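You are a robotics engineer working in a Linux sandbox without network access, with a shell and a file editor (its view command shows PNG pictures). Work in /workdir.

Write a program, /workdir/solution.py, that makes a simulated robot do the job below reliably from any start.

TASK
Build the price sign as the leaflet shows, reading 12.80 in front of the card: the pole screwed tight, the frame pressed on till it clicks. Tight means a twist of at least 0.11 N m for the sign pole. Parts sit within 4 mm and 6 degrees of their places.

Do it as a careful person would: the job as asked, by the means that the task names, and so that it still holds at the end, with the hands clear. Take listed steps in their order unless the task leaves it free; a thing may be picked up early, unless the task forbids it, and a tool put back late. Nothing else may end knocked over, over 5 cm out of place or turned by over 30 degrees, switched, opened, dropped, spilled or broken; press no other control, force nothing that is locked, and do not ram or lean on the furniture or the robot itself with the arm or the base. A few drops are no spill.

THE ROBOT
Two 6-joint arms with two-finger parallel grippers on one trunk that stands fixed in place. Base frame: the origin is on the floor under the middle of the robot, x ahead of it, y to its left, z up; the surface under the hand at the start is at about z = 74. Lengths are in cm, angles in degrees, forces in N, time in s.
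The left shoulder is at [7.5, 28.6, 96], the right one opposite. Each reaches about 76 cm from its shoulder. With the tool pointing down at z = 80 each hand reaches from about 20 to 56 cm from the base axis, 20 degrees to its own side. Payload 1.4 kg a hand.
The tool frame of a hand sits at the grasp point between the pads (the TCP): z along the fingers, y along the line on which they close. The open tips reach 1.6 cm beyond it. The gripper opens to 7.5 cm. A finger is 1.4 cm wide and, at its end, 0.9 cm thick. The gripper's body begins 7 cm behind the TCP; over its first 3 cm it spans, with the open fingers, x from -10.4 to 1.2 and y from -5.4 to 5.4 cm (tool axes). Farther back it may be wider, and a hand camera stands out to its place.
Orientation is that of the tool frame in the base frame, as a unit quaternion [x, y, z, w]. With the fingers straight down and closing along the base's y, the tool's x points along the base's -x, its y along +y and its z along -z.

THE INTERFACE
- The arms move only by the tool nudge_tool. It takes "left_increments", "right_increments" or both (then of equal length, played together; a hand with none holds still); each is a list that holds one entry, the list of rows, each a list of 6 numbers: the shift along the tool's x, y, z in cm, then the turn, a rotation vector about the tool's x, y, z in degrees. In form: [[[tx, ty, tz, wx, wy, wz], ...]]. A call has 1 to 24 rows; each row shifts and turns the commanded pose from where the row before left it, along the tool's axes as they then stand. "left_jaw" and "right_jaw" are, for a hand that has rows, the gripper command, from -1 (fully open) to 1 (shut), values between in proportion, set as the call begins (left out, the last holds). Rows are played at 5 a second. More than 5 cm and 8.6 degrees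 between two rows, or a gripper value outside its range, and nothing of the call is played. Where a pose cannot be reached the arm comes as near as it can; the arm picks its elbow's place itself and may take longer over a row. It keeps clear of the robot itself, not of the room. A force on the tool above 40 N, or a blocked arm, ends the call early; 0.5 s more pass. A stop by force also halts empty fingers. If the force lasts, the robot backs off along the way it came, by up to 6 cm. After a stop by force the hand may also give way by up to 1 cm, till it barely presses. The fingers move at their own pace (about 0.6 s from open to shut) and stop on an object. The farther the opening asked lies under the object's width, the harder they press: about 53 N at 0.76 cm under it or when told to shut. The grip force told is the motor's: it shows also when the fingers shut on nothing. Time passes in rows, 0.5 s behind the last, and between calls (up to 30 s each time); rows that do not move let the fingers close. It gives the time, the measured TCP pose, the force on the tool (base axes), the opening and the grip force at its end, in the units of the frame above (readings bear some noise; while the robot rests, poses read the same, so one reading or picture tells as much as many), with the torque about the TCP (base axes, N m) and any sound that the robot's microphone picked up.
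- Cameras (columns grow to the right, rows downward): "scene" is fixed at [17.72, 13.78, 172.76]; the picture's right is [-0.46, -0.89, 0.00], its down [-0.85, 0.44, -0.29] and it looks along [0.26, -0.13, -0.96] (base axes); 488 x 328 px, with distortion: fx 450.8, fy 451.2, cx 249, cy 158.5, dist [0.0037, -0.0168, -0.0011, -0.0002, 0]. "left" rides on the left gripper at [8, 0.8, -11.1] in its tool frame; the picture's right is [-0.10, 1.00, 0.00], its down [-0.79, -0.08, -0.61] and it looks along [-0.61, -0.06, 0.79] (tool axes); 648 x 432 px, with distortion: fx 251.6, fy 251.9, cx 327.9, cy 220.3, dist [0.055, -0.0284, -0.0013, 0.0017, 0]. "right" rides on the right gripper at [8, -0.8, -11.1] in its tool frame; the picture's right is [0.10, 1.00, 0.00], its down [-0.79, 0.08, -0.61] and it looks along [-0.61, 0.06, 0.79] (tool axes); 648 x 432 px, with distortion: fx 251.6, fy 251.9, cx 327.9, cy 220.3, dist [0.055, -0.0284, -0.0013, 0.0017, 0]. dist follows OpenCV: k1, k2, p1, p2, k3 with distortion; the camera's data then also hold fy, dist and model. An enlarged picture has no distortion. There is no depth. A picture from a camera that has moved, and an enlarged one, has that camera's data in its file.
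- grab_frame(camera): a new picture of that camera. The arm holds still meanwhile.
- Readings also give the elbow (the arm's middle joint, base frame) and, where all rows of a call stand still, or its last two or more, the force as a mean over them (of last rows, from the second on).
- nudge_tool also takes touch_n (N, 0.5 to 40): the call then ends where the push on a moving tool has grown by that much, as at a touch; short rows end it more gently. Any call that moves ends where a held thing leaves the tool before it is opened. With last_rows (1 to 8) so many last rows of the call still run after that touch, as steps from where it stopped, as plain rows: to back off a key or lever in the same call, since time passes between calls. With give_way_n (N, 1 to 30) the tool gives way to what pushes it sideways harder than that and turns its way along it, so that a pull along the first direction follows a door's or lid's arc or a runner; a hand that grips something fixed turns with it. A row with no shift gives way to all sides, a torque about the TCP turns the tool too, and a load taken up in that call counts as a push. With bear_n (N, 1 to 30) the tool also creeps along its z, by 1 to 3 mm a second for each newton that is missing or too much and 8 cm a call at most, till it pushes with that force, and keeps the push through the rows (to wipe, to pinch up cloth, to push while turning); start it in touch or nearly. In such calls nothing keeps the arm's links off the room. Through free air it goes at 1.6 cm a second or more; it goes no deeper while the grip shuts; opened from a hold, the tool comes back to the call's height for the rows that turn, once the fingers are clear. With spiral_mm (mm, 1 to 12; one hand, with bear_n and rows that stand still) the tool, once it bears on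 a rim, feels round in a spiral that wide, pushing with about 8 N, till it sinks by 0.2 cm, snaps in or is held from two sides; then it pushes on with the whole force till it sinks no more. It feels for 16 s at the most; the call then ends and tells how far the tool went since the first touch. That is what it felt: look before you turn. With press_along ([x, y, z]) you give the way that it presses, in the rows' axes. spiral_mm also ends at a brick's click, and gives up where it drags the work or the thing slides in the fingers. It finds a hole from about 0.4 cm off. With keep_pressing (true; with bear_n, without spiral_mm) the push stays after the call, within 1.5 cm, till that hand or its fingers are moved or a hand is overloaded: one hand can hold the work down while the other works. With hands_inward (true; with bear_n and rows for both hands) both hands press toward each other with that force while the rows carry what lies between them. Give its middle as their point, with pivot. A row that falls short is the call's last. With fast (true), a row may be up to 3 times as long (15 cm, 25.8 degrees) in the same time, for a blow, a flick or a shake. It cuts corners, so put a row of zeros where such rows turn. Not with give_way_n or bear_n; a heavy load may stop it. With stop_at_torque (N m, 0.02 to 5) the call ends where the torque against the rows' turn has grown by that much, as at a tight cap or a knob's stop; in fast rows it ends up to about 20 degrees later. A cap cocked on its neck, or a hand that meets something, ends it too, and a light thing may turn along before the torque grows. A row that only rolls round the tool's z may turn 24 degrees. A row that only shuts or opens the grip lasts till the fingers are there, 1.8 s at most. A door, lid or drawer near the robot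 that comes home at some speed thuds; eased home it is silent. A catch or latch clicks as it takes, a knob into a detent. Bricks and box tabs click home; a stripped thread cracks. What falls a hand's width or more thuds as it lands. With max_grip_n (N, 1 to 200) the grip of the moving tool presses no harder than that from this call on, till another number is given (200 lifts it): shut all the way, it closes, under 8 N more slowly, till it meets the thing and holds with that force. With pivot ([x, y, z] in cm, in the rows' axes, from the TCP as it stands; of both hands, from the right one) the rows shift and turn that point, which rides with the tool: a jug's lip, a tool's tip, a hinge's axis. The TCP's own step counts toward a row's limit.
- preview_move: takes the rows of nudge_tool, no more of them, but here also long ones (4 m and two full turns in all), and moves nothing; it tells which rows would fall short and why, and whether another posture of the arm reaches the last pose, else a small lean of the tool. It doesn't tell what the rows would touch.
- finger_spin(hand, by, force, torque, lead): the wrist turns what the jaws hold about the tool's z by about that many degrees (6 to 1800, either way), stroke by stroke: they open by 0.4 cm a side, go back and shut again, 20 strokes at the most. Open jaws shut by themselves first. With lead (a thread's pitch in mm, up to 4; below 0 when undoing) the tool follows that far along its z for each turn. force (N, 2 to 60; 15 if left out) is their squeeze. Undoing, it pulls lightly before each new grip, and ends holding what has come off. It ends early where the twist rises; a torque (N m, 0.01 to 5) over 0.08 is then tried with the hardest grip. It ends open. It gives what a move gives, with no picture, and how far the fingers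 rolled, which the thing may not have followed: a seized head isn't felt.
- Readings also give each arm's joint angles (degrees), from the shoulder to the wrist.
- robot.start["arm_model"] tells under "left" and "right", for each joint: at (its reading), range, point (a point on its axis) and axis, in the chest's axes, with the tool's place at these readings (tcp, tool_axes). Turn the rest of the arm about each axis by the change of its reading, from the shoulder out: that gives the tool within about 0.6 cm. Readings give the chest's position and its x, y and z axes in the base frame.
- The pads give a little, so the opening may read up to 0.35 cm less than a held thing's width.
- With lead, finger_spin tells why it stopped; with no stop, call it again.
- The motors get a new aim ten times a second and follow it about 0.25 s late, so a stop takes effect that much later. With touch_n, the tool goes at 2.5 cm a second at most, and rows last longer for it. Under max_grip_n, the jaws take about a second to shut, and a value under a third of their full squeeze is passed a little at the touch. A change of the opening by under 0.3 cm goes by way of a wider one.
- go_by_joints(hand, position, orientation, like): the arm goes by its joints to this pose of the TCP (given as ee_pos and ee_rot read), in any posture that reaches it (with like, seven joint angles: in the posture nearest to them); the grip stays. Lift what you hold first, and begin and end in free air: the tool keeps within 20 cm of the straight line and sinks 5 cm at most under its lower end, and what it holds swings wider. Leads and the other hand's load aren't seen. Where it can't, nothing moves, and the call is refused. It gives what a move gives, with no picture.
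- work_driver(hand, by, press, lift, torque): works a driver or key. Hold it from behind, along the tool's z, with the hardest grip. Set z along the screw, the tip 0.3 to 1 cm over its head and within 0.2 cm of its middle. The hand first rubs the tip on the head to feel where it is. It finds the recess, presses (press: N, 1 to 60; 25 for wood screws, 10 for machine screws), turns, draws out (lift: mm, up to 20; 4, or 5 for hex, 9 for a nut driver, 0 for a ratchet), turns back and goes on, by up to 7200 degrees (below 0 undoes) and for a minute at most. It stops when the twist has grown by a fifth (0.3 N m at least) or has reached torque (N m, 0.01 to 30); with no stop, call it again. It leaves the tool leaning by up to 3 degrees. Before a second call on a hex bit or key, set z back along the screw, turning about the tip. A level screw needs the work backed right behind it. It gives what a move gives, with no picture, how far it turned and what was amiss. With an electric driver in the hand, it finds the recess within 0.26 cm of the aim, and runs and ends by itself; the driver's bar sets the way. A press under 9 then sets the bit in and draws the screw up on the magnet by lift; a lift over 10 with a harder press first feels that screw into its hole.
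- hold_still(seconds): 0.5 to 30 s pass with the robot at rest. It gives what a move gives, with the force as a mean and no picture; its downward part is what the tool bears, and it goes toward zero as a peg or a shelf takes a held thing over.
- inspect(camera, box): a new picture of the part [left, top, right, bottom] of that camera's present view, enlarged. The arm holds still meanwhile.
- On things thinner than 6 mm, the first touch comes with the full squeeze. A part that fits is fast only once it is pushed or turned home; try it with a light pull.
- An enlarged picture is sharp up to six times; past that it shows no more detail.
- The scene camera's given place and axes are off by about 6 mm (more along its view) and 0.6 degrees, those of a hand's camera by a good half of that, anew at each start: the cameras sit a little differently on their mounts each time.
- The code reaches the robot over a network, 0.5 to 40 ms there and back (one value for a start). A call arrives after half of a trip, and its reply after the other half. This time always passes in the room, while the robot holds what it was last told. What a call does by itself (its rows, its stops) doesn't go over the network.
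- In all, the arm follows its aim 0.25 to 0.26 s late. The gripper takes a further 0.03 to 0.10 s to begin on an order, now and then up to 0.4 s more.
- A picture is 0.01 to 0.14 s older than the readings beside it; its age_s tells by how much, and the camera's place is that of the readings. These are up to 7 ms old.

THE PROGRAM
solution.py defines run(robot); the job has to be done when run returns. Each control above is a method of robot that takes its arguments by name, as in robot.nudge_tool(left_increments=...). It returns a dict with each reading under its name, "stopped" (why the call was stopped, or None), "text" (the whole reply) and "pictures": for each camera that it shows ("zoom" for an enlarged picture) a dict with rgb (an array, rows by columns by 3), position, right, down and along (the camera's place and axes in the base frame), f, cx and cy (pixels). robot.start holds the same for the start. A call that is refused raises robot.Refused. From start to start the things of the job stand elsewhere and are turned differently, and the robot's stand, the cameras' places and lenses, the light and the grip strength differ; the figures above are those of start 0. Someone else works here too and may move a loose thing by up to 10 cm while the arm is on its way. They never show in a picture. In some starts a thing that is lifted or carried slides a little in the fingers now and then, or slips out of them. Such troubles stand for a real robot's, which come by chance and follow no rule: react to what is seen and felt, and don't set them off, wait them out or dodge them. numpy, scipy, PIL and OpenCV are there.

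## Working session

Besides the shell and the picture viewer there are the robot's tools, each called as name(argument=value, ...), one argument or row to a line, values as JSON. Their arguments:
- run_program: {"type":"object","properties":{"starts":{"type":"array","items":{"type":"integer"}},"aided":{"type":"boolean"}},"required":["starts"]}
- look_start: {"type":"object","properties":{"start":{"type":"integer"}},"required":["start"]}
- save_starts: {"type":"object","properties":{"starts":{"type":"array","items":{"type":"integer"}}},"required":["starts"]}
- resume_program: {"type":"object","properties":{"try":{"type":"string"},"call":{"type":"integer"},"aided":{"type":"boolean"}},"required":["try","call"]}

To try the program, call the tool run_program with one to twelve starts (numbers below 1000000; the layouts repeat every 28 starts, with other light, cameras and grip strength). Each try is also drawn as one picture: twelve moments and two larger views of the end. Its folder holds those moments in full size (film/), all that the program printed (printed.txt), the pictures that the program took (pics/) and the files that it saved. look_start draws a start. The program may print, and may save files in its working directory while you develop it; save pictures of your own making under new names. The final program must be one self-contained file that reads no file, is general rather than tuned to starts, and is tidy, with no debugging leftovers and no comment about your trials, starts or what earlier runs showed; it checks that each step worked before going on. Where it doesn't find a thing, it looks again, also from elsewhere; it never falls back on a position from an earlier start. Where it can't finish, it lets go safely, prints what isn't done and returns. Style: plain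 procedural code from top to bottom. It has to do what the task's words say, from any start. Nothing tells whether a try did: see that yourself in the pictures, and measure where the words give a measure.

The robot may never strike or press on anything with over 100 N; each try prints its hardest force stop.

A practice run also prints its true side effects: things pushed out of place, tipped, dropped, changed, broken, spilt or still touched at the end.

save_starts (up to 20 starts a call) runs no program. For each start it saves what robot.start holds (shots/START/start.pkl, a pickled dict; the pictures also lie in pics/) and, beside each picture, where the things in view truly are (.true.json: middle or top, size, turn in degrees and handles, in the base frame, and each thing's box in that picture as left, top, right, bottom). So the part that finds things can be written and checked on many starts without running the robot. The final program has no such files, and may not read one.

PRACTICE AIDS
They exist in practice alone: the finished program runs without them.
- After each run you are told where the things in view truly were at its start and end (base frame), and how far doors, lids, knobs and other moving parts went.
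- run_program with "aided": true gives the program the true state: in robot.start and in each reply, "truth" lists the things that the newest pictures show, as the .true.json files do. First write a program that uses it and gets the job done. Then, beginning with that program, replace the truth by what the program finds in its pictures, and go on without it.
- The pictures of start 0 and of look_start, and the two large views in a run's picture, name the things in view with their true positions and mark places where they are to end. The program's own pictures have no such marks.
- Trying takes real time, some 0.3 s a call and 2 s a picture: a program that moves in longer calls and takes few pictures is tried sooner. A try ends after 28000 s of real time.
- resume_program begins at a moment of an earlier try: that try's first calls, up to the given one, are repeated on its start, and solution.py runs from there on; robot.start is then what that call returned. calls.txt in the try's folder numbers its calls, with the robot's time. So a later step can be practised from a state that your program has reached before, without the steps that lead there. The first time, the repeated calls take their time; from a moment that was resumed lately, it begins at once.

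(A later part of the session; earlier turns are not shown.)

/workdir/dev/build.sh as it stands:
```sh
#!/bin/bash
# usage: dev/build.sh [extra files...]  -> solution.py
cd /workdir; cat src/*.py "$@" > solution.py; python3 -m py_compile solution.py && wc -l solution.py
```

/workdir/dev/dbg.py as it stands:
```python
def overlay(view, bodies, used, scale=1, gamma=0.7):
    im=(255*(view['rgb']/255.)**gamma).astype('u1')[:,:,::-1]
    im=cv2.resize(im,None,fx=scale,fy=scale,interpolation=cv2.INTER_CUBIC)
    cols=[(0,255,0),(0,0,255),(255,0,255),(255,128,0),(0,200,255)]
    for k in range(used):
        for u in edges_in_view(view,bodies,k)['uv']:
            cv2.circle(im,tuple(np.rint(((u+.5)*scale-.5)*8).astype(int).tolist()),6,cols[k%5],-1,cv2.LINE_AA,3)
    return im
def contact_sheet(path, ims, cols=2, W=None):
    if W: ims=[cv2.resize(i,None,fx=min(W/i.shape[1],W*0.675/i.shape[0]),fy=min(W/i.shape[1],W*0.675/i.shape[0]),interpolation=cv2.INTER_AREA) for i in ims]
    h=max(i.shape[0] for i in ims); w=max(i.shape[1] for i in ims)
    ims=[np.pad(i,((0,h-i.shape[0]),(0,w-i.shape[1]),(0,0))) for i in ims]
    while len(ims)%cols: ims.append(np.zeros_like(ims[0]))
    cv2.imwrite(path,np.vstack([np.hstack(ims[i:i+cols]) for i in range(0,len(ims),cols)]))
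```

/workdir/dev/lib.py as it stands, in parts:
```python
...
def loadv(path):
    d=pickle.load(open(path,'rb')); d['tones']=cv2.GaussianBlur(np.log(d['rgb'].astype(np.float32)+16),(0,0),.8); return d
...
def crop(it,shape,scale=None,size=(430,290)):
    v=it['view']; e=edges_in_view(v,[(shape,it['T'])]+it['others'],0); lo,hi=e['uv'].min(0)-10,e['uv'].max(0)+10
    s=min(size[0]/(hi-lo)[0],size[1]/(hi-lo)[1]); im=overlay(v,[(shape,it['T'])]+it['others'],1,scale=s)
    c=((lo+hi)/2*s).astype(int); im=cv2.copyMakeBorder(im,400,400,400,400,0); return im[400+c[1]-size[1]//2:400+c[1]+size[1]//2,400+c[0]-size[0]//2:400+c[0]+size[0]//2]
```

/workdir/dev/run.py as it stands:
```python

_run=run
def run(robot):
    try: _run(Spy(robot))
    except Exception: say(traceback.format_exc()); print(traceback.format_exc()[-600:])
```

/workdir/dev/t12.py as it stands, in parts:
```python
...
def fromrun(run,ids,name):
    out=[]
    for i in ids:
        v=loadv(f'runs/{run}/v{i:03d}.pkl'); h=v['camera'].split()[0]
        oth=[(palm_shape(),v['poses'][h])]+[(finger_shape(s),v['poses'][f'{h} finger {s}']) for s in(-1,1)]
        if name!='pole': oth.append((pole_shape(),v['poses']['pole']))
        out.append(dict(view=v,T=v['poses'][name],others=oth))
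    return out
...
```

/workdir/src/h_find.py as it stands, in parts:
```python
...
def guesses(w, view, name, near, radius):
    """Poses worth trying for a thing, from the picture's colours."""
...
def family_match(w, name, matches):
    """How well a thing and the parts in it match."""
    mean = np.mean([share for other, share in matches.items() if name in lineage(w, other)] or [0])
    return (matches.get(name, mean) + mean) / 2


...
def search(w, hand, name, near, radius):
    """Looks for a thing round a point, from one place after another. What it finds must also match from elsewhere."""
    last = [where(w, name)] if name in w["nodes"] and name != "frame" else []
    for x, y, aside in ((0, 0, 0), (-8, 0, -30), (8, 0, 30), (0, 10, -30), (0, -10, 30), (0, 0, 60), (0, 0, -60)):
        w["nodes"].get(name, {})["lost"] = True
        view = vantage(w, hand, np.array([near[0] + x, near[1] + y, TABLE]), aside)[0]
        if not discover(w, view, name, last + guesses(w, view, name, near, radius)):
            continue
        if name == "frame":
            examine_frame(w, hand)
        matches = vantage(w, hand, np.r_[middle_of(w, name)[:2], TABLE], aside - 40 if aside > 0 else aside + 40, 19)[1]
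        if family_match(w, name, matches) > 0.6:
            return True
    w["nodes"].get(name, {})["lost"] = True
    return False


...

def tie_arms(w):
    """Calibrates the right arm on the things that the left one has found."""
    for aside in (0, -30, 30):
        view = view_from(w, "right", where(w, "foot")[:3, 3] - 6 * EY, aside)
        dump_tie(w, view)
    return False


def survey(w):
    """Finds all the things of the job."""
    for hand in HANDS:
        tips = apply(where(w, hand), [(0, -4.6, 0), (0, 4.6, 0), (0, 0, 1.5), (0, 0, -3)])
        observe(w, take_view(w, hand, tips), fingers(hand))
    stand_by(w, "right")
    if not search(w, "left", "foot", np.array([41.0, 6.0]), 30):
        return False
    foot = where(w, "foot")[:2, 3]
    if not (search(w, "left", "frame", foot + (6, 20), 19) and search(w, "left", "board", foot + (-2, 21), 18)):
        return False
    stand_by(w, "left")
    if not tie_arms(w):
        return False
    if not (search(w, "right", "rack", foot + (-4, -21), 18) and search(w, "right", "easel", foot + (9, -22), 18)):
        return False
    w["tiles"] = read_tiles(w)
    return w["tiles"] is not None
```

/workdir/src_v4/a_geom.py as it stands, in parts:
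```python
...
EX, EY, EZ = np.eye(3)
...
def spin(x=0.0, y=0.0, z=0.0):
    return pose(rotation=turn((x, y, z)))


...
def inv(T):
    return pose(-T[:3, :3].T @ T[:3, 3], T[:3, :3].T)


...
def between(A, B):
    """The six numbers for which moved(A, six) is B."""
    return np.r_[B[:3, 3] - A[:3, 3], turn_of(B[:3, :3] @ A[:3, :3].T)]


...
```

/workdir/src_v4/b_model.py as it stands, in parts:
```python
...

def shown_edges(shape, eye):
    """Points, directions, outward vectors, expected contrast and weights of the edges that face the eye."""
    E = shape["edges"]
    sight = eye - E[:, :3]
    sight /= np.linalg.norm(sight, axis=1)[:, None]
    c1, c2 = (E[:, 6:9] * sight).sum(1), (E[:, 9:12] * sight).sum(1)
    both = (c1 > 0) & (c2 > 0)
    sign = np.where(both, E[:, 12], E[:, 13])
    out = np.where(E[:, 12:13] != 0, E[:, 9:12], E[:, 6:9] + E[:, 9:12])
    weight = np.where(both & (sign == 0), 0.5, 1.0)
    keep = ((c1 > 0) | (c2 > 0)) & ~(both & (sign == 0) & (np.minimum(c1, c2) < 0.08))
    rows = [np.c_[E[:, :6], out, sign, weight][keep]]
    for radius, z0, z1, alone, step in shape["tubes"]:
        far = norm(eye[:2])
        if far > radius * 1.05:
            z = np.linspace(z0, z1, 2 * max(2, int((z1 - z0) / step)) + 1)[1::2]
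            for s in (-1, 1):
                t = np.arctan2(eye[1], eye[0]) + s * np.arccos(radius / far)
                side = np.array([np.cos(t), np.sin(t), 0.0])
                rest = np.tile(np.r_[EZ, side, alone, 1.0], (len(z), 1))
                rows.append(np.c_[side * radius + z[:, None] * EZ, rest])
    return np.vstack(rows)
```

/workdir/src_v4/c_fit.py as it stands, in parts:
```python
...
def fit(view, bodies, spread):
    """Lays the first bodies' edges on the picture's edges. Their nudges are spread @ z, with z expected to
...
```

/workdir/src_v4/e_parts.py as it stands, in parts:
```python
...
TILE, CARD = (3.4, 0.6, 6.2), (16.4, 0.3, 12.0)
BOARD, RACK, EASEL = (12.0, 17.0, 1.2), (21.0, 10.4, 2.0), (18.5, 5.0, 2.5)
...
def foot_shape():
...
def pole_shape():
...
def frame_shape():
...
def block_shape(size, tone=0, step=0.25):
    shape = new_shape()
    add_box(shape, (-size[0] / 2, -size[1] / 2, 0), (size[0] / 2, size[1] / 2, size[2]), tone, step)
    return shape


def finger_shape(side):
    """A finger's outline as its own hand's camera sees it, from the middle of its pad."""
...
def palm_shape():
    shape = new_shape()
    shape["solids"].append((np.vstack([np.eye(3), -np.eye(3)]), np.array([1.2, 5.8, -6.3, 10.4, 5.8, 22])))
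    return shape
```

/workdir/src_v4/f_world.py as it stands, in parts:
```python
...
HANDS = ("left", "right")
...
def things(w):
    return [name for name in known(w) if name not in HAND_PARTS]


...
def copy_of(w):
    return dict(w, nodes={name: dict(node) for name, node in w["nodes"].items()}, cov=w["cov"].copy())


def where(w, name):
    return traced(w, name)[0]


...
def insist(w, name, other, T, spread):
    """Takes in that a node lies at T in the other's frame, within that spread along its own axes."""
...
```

```bash
cd /workdir; python3 - <<'E'
import sys; sys.path.insert(0,'dev'); from ed import sub
s=open('src/h_find.py').read()
a=s.index('def tie_arms(w):'); b=s.index('def survey(w):')
s=s[:a]+'''def tie_arms(w):
    """Calibrates the right arm on what the left one has found: foot, frame and board must match in the same view."""
    foot = where(w, "foot")
    for aside in (0, -30, 30):
        view, best = view_from(w, "right", foot[:3, 3] - 4 * EY, aside), (0.68, None)
        for T in guesses(w, view, "foot", foot[:2, 3], 10):
            for yaw in (0, -5, 5):
                trial = copy_of(w)
                insist(trial, "foot", view["camera"], inv(where(w, view["camera"])) @ T @ spin(z=yaw), (1, 1, 2, 90, 90, 4))
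                matches = _observe(trial, view, things(trial))
                share = np.mean([matches.get(name, 0.5) for name in ("foot", "frame", "board")])
                say('tie', yaw, '%.2f' % share, between(where(w, view["camera"]), where(trial, view["camera"])))
                if share > best[0]:
                    best = (share, trial)
        if best[1]:
            w.update(best[1])
            return True
    return False


'''+s[b:]
open('src/h_find.py','w').write(s)
E
cat > dev/t40.py <<'E'
exec(open('/workdir/dev/lib.py').read())
out=[]
def say(*a):
    if a[0]=='tie': out.append(a[2]+' '+str(a[3][3:].round(1)))
_observe=observe
for d in sorted(glob.glob('/workdir/runs/035_start*')):
    for k in (1,2,3):
        w,view,_=pickle.load(open(d+'/tie%d.pkl'%k,'rb'))
        view_from=lambda *a: view
        out.clear(); r=tie_arms(w); print(d[-2:],k,r,out[:3])
E
python3 dev/t40.py; grep "obs.*frame" runs/034_start86/log.txt | grep -v f252 | head -8
```

```text
73 1 True ['0.48 [-3.1 -1.5 -0.2]', '0.79 [-4.4 -2.1  4.7]', '0.49 [-3.  -1.3 -1.4]']
73 2 True ['0.81 [-4.9 -1.9  4.4]', '0.81 [-4.9 -1.9  4.6]', '0.80 [-4.8 -2.   4.2]']
73 3 True ['0.78 [-3.5 -2.2  5.1]', '0.78 [-3.6 -2.2  5.2]', '0.61 [-3.9 -1.5  2.5]']
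80 1 True ['0.85 [-3.7  1.   2.6]', '0.85 [-3.7  1.   2.8]', '0.85 [-3.6  1.   2.5]']
80 2 True ['0.84 [-4.3  1.1  2.7]', '0.84 [-4.3  1.1  2.9]', '0.84 [-4.3  1.1  2.5]']
80 3 True ['0.86 [-3.7  0.7  2.9]', '0.86 [-3.7  0.7  3.1]', '0.85 [-3.6  0.7  2.7]']
86 1 True ['0.79 [ 0.3 -2.  -0.7]', '0.79 [ 0.3 -2.  -0.6]', '0.79 [ 0.3 -2.  -0.8]']
86 2 True ['0.76 [-0.1 -1.8 -0.6]', '0.76 [-0.1 -1.8 -0.5]', '0.77 [-0.1 -1.9 -0.7]']
86 3 True ['0.80 [-0.  -1.7 -0.2]', '0.80 [ 0.  -1.7 -0.1]', '0.80 [-0.  -1.7 -0.3]']
90 1 True ['0.88 [-0.9  0.1 -2.1]', '0.88 [-0.9  0.1 -1.9]', '0.88 [-1.   0.1 -2.3]']
90 2 True ['0.88 [-1.  -0.1 -1.9]', '0.88 [-1.  -0.1 -1.7]', '0.88 [-1.  -0.2 -2.1]']
90 3 True ['0.89 [-1.   0.5 -1.8]', '0.89 [-1.   0.5 -1.6]', '0.89 [-1.1  0.5 -2. ]']
91 1 True ['0.84 [ 0.4 -1.5 -2. ]', '0.83 [ 0.5 -1.5 -1.8]', '0.84 [ 0.4 -1.5 -2.2]']
91 2 True ['0.86 [ 0.4 -1.2 -1.9]', '0.86 [ 0.4 -1.2 -1.7]', '0.86 [ 0.4 -1.2 -2.1]']
91 3 True ['0.83 [ 0.3 -0.8 -1.7]', '0.83 [ 0.4 -0.8 -1.5]', '0.83 [ 0.3 -0.8 -1.9]']
92 1 True ['0.85 [ 0.3  0.1 -3.6]', '0.85 [ 0.3  0.  -3.4]', '0.85 [ 0.2  0.1 -3.7]']
92 2 True ['0.85 [ 0.1 -0.2 -3.7]', '0.85 [ 0.1 -0.2 -3.5]', '0.85 [ 0.1 -0.2 -3.9]']
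92 3 True ['0.85 [ 0.3  0.2 -3.2]', '0.85 [ 0.4  0.2 -3. ]', '0.85 [ 0.3  0.2 -3.4]']
93 1 True ['0.83 [-3.3 -0.7 -1.5]', '0.83 [-3.3 -0.7 -1.3]', '0.83 [-3.3 -0.7 -1.7]']
93 2 True ['0.83 [-3.6 -1.2 -1.7]', '0.83 [-3.6 -1.2 -1.5]', '0.83 [-3.6 -1.2 -1.9]']
93 3 True ['0.82 [-3.5 -0.1 -1.4]', '0.82 [-3.5 -0.1 -1.2]', '0.82 [-3.5 -0.1 -1.6]']
94 1 True ['0.80 [-0.8  1.1 -0. ]', '0.81 [-0.8  1.1  0.2]', '0.81 [-0.8  1.1 -0.2]']
94 2 True ['0.80 [-1.3  0.9 -0.3]', '0.80 [-1.3  0.9 -0.1]', '0.80 [-1.3  0.9 -0.6]']
94 3 True ['0.82 [-0.9  1.1  0. ]', '0.82 [-0.9  1.1  0.2]', '0.82 [-0.8  1.1 -0.2]']
[145 184] obs 47 l f720 foot=0.75 frame=0.79 board=0.73 0.1s
[145 184] obs 48 r f980 foot=0.77 frame=0.78 board=0.75 0.2s
[150 192] obs 49 r f1348 foot=0.70 frame=0.76 board=0.74 pole=0.74 0.3s
[160 202] obs 51 r f1350 foot=0.69 frame=0.72 board=0.72 pole=0.69 0.2s
[232 356] obs 59 r f1188 foot=0.78 frame=0.76 board=0.76 pole=0.66 0.4s
[240 367] obs 61 l f567 frame=0.78 board=0.78 0.6s
[264 401] obs 68 r f1255 frame=0.80 board=0.79 pole=0.69 0.4s
[265 401] obs 69 l f1171 foot=0.90 frame=0.52 0.4s
```

```bash
cd /workdir; cat > dev/t41.py <<'E'
exec(open('/workdir/dev/lib.py').read())
import inspect
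old=shown_edges
src=open('/workdir/src/b_model.py').read()
src=src[src.index('def shown_edges'):].replace("weight = np.where(both & (sign == 0), 0.5, 1.0)","weight = np.where(both & (sign == 0), 0.5, 1.0) * np.where(E[:, 12] != 0, np.clip(2 * c1, 0.2, 1), 1)")
exec(src); new=shown_edges
shapes={'foot':foot_shape(),'pole':pole_shape(),'frame':frame_shape(),'board':block_shape(BOARD),'rack':block_shape(RACK),'easel':block_shape(EASEL),'card':block_shape(CARD),'left':palm_shape(),'right':palm_shape()}
for k in range(7): shapes['tile %d'%k]=block_shape(TILE)
for h in HANDS:
    for s in (-1,1): shapes[f'{h} finger {s}']=finger_shape(s)
for d in ['035_start86','034_start86','034_start85','034_start77']:
    R=[]
    for f in sorted(glob.glob('/workdir/runs/'+d+'/v*.pkl')):
        v=loadv(f)
        if 'frame' not in v['match']: continue
        B=[(shapes['frame'],v['poses']['frame'])]+[(shapes[n],T) for n,T in v['poses'].items() if n!='frame']
        r=[]
        for shown_edges in (old,new):
            r.append(fit(v,B,np.diag([.03,.03,.03,.2,.2,.2]))[2][0])
        R.append(r+[v['f']<300])
    R=np.array(R)
    for z in (1,0):
        S=R[R[:,2]==z]
        if len(S): print(d,'wide' if z else 'zoom',len(S),np.percentile(S[:,0],[5,25,50,75]),np.percentile(S[:,1],[5,25,50,75]))
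E
python3 dev/t41.py
```

```text
035_start86 wide 14 [0.52 0.58 0.59 0.6 ] [0.53 0.59 0.59 0.62]
034_start86 wide 68 [0.58 0.65 0.71 0.76] [0.59 0.65 0.73 0.78]
034_start86 zoom 87 [0.64 0.74 0.77 0.81] [0.66 0.75 0.77 0.79]
034_start85 wide 52 [0.72 0.79 0.83 0.89] [0.73 0.8  0.83 0.89]
034_start85 zoom 56 [0.7  0.78 0.82 0.84] [0.71 0.77 0.81 0.84]
034_start77 wide 54 [0.74 0.79 0.82 0.85] [0.76 0.8  0.83 0.86]
034_start77 zoom 55 [0.75 0.79 0.84 0.86] [0.76 0.79 0.83 0.86]
```

```bash
cd /workdir; cat > dev/t42.py <<'E'
exec(open('/workdir/dev/lib.py').read())
ims=[]
for n in (9,12,20,23):
    v=loadv('/workdir/runs/035_start86/v%03d.pkl'%n)
    T=v['poses']['frame']; print((v['cam']@T)[:3].round(2))
    ims.append(crop({'view':v,'T':T,'others':[]},frame_shape(),size=(640,430)))
contact_sheet('/workdir/dev/a.png',ims)
E
python3 dev/t42.py; python3 -c "
import json,glob
for f in glob.glob('shots/2/pics/*scene*.true.json'):
    for t in json.load(open(f)) if isinstance(json.load(open(f)),list) else json.load(open(f))['things']:
        if 'frame' in t['name']: print(t)
"
```

```text
[[-0.68 -0.2  -0.7  46.72]
 [ 0.73 -0.08 -0.68 31.93]
 [ 0.08 -0.98  0.2  75.94]]
[[-0.68 -0.19 -0.71 46.83]
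 [ 0.73 -0.07 -0.68 32.01]
 [ 0.08 -0.98  0.19 75.8 ]]
[[-0.67 -0.19 -0.72 46.84]
 [ 0.74 -0.07 -0.67 31.9 ]
 [ 0.08 -0.98  0.19 75.64]]
[[-0.67 -0.2  -0.71 46.78]
 [ 0.73 -0.05 -0.68 31.91]
 [ 0.1  -0.98  0.18 75.79]]
{'name': 'number frame', 'centre': [43.3, 29.9, 76.6], 'size': [17.6, 3.0, 6.1], 'yaw': 135.0, 'tilt': 80, 'foot_top_z': [73.6, 79.6], 'box': [149, 202, 173, 253]}
```

View /workdir/dev/a.png

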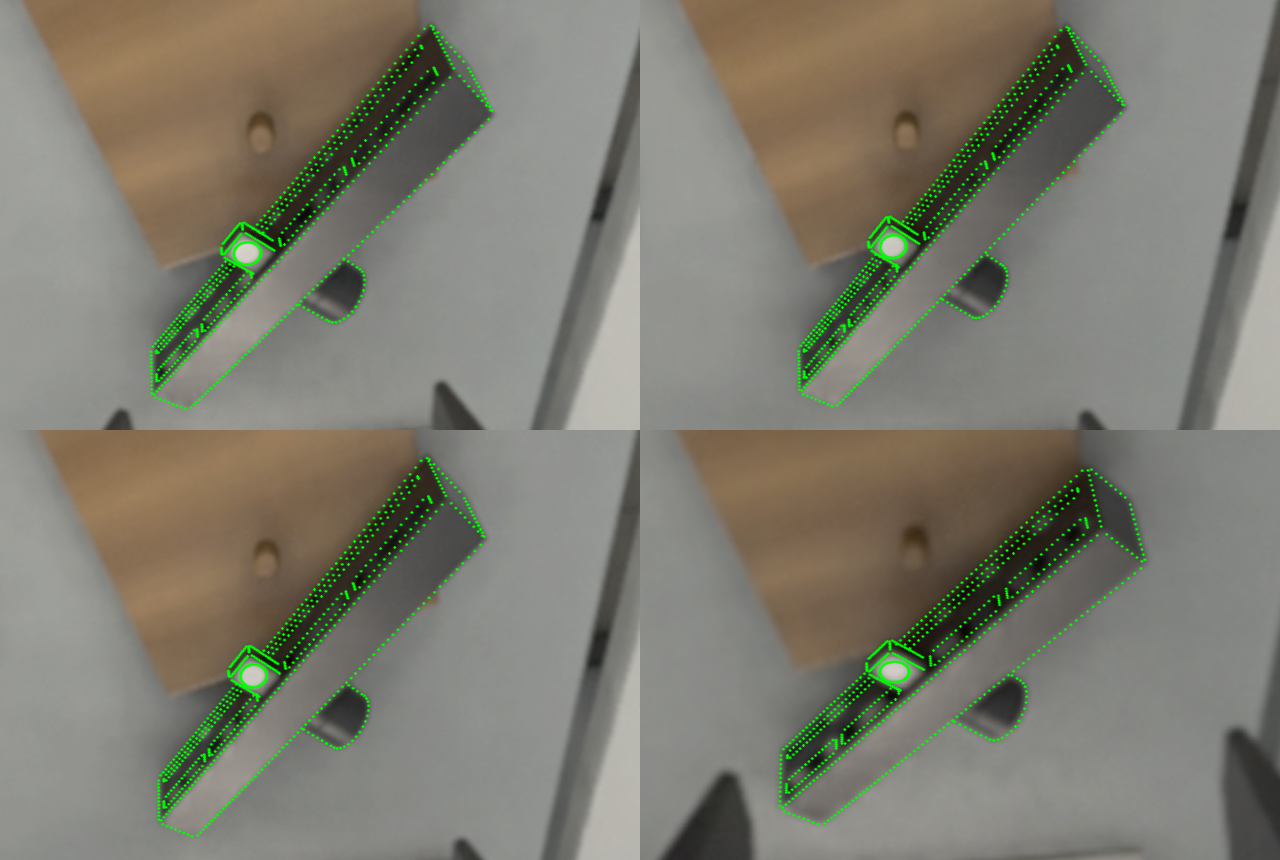

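```bash
cd /workdir; python3 - <<'E'
import sys; sys.path.insert(0,'dev'); from ed import sub
sub('h_find.py','''    last = [where(w, name)] if name in w["nodes"] and name != "frame" else []
''','''    last = [where(w, name)] if name in w["nodes"] and name != "frame" else []
    least = 0.52 if name == "frame" else 0.6
''')
sub('h_find.py','last + guesses(w, view, name, near, radius)):','last + guesses(w, view, name, near, radius), least):')
sub('h_find.py','if family_match(w, name, matches) > 0.6:','if family_match(w, name, matches) > least:')
E
grep -l DROPPED runs/*/log.txt; for f in $(grep -l DROPPED runs/*/log.txt); do echo $f; grep -B6 -A3 DROPPED $f | cut -c1-200 | head -24; done
```

```text
(no output)
```

```bash
cd /workdir
dev/build.sh dev/hooks.py dev/run.py; cat dev/ev.py
```

```text
1802 solution.py
import sys,re,glob
for d in sorted(glob.glob('/workdir/runs/%s_start%s'%(sys.argv[1],sys.argv[2] if len(sys.argv)>2 else '*'))):
    out=[];pecks=0
    for l in open(d+'/log.txt'):
        m=re.match(r'\[(\d+) (\d+)\] +(.*)',l)
        if not m: out.append(l.strip()[:100]); continue
        c,t,x=m.groups(); x=re.sub(r' +',' ',x).replace('[ ','[').replace(' ]',']')
        v=[float(a) for a in re.findall(r'-?\d+\.\d*',x)]
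        if x.startswith('above'):
            pecks+=1
        elif x.startswith('GRIP'):
            if max(map(abs,v[1:4]))>.35 or max(map(abs,v[4:7]))>3.5 or v[0]<.6: out.append(f'@{c} grip {x.split(" 0.")[0][5:]} {v[0]} '+' '.join('%.1f'%a for a in v[1:]))
        elif x.startswith('TRUE') and (max(map(abs,v[:3]))>.45): out.append(f'@{c} '+x)
        elif x.startswith('STEP'):
            p=x.split(); n=p[1].replace('fit_sheet','s').replace('start_','').replace('_','')+(p[2] if len(p)>3 else '')
            if p[-1]=='None': continue
            if p[-1]!='True' or pecks>1: out.append(f'@{c} {n}'+('' if p[-1]=='True' else ':FAIL')+(f' x{pecks}' if pecks>1 else ''))
            pecks=0
        elif x.startswith('REFIT'):
            if v[1]>max(.62,v[0]+.09) and (max(map(abs,v[2:5]))>.35 or max(map(abs,v[5:8]))>3): out.append(f'@{c} refit {x.split()[1]} {v[1]} '+' '.join('%.1f'%a for a in v[2:]))
        elif re.match('MOVED|FIND|DROP|SQUAR|NOT ',x) or 'STOP' in x and 'torque' not in x or 'heard' in x and 'snap' not in x: out.append(f'@{c} '+x[:70])
        elif x.startswith('spot') and any(v[1:]): out.append('spot %d %d'%tuple(v[1:3]))
        elif x.startswith('twist'): out.append('tw %.2f'%v[0])
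    print(d.split('start')[-1],'|','; '.join(out))
```

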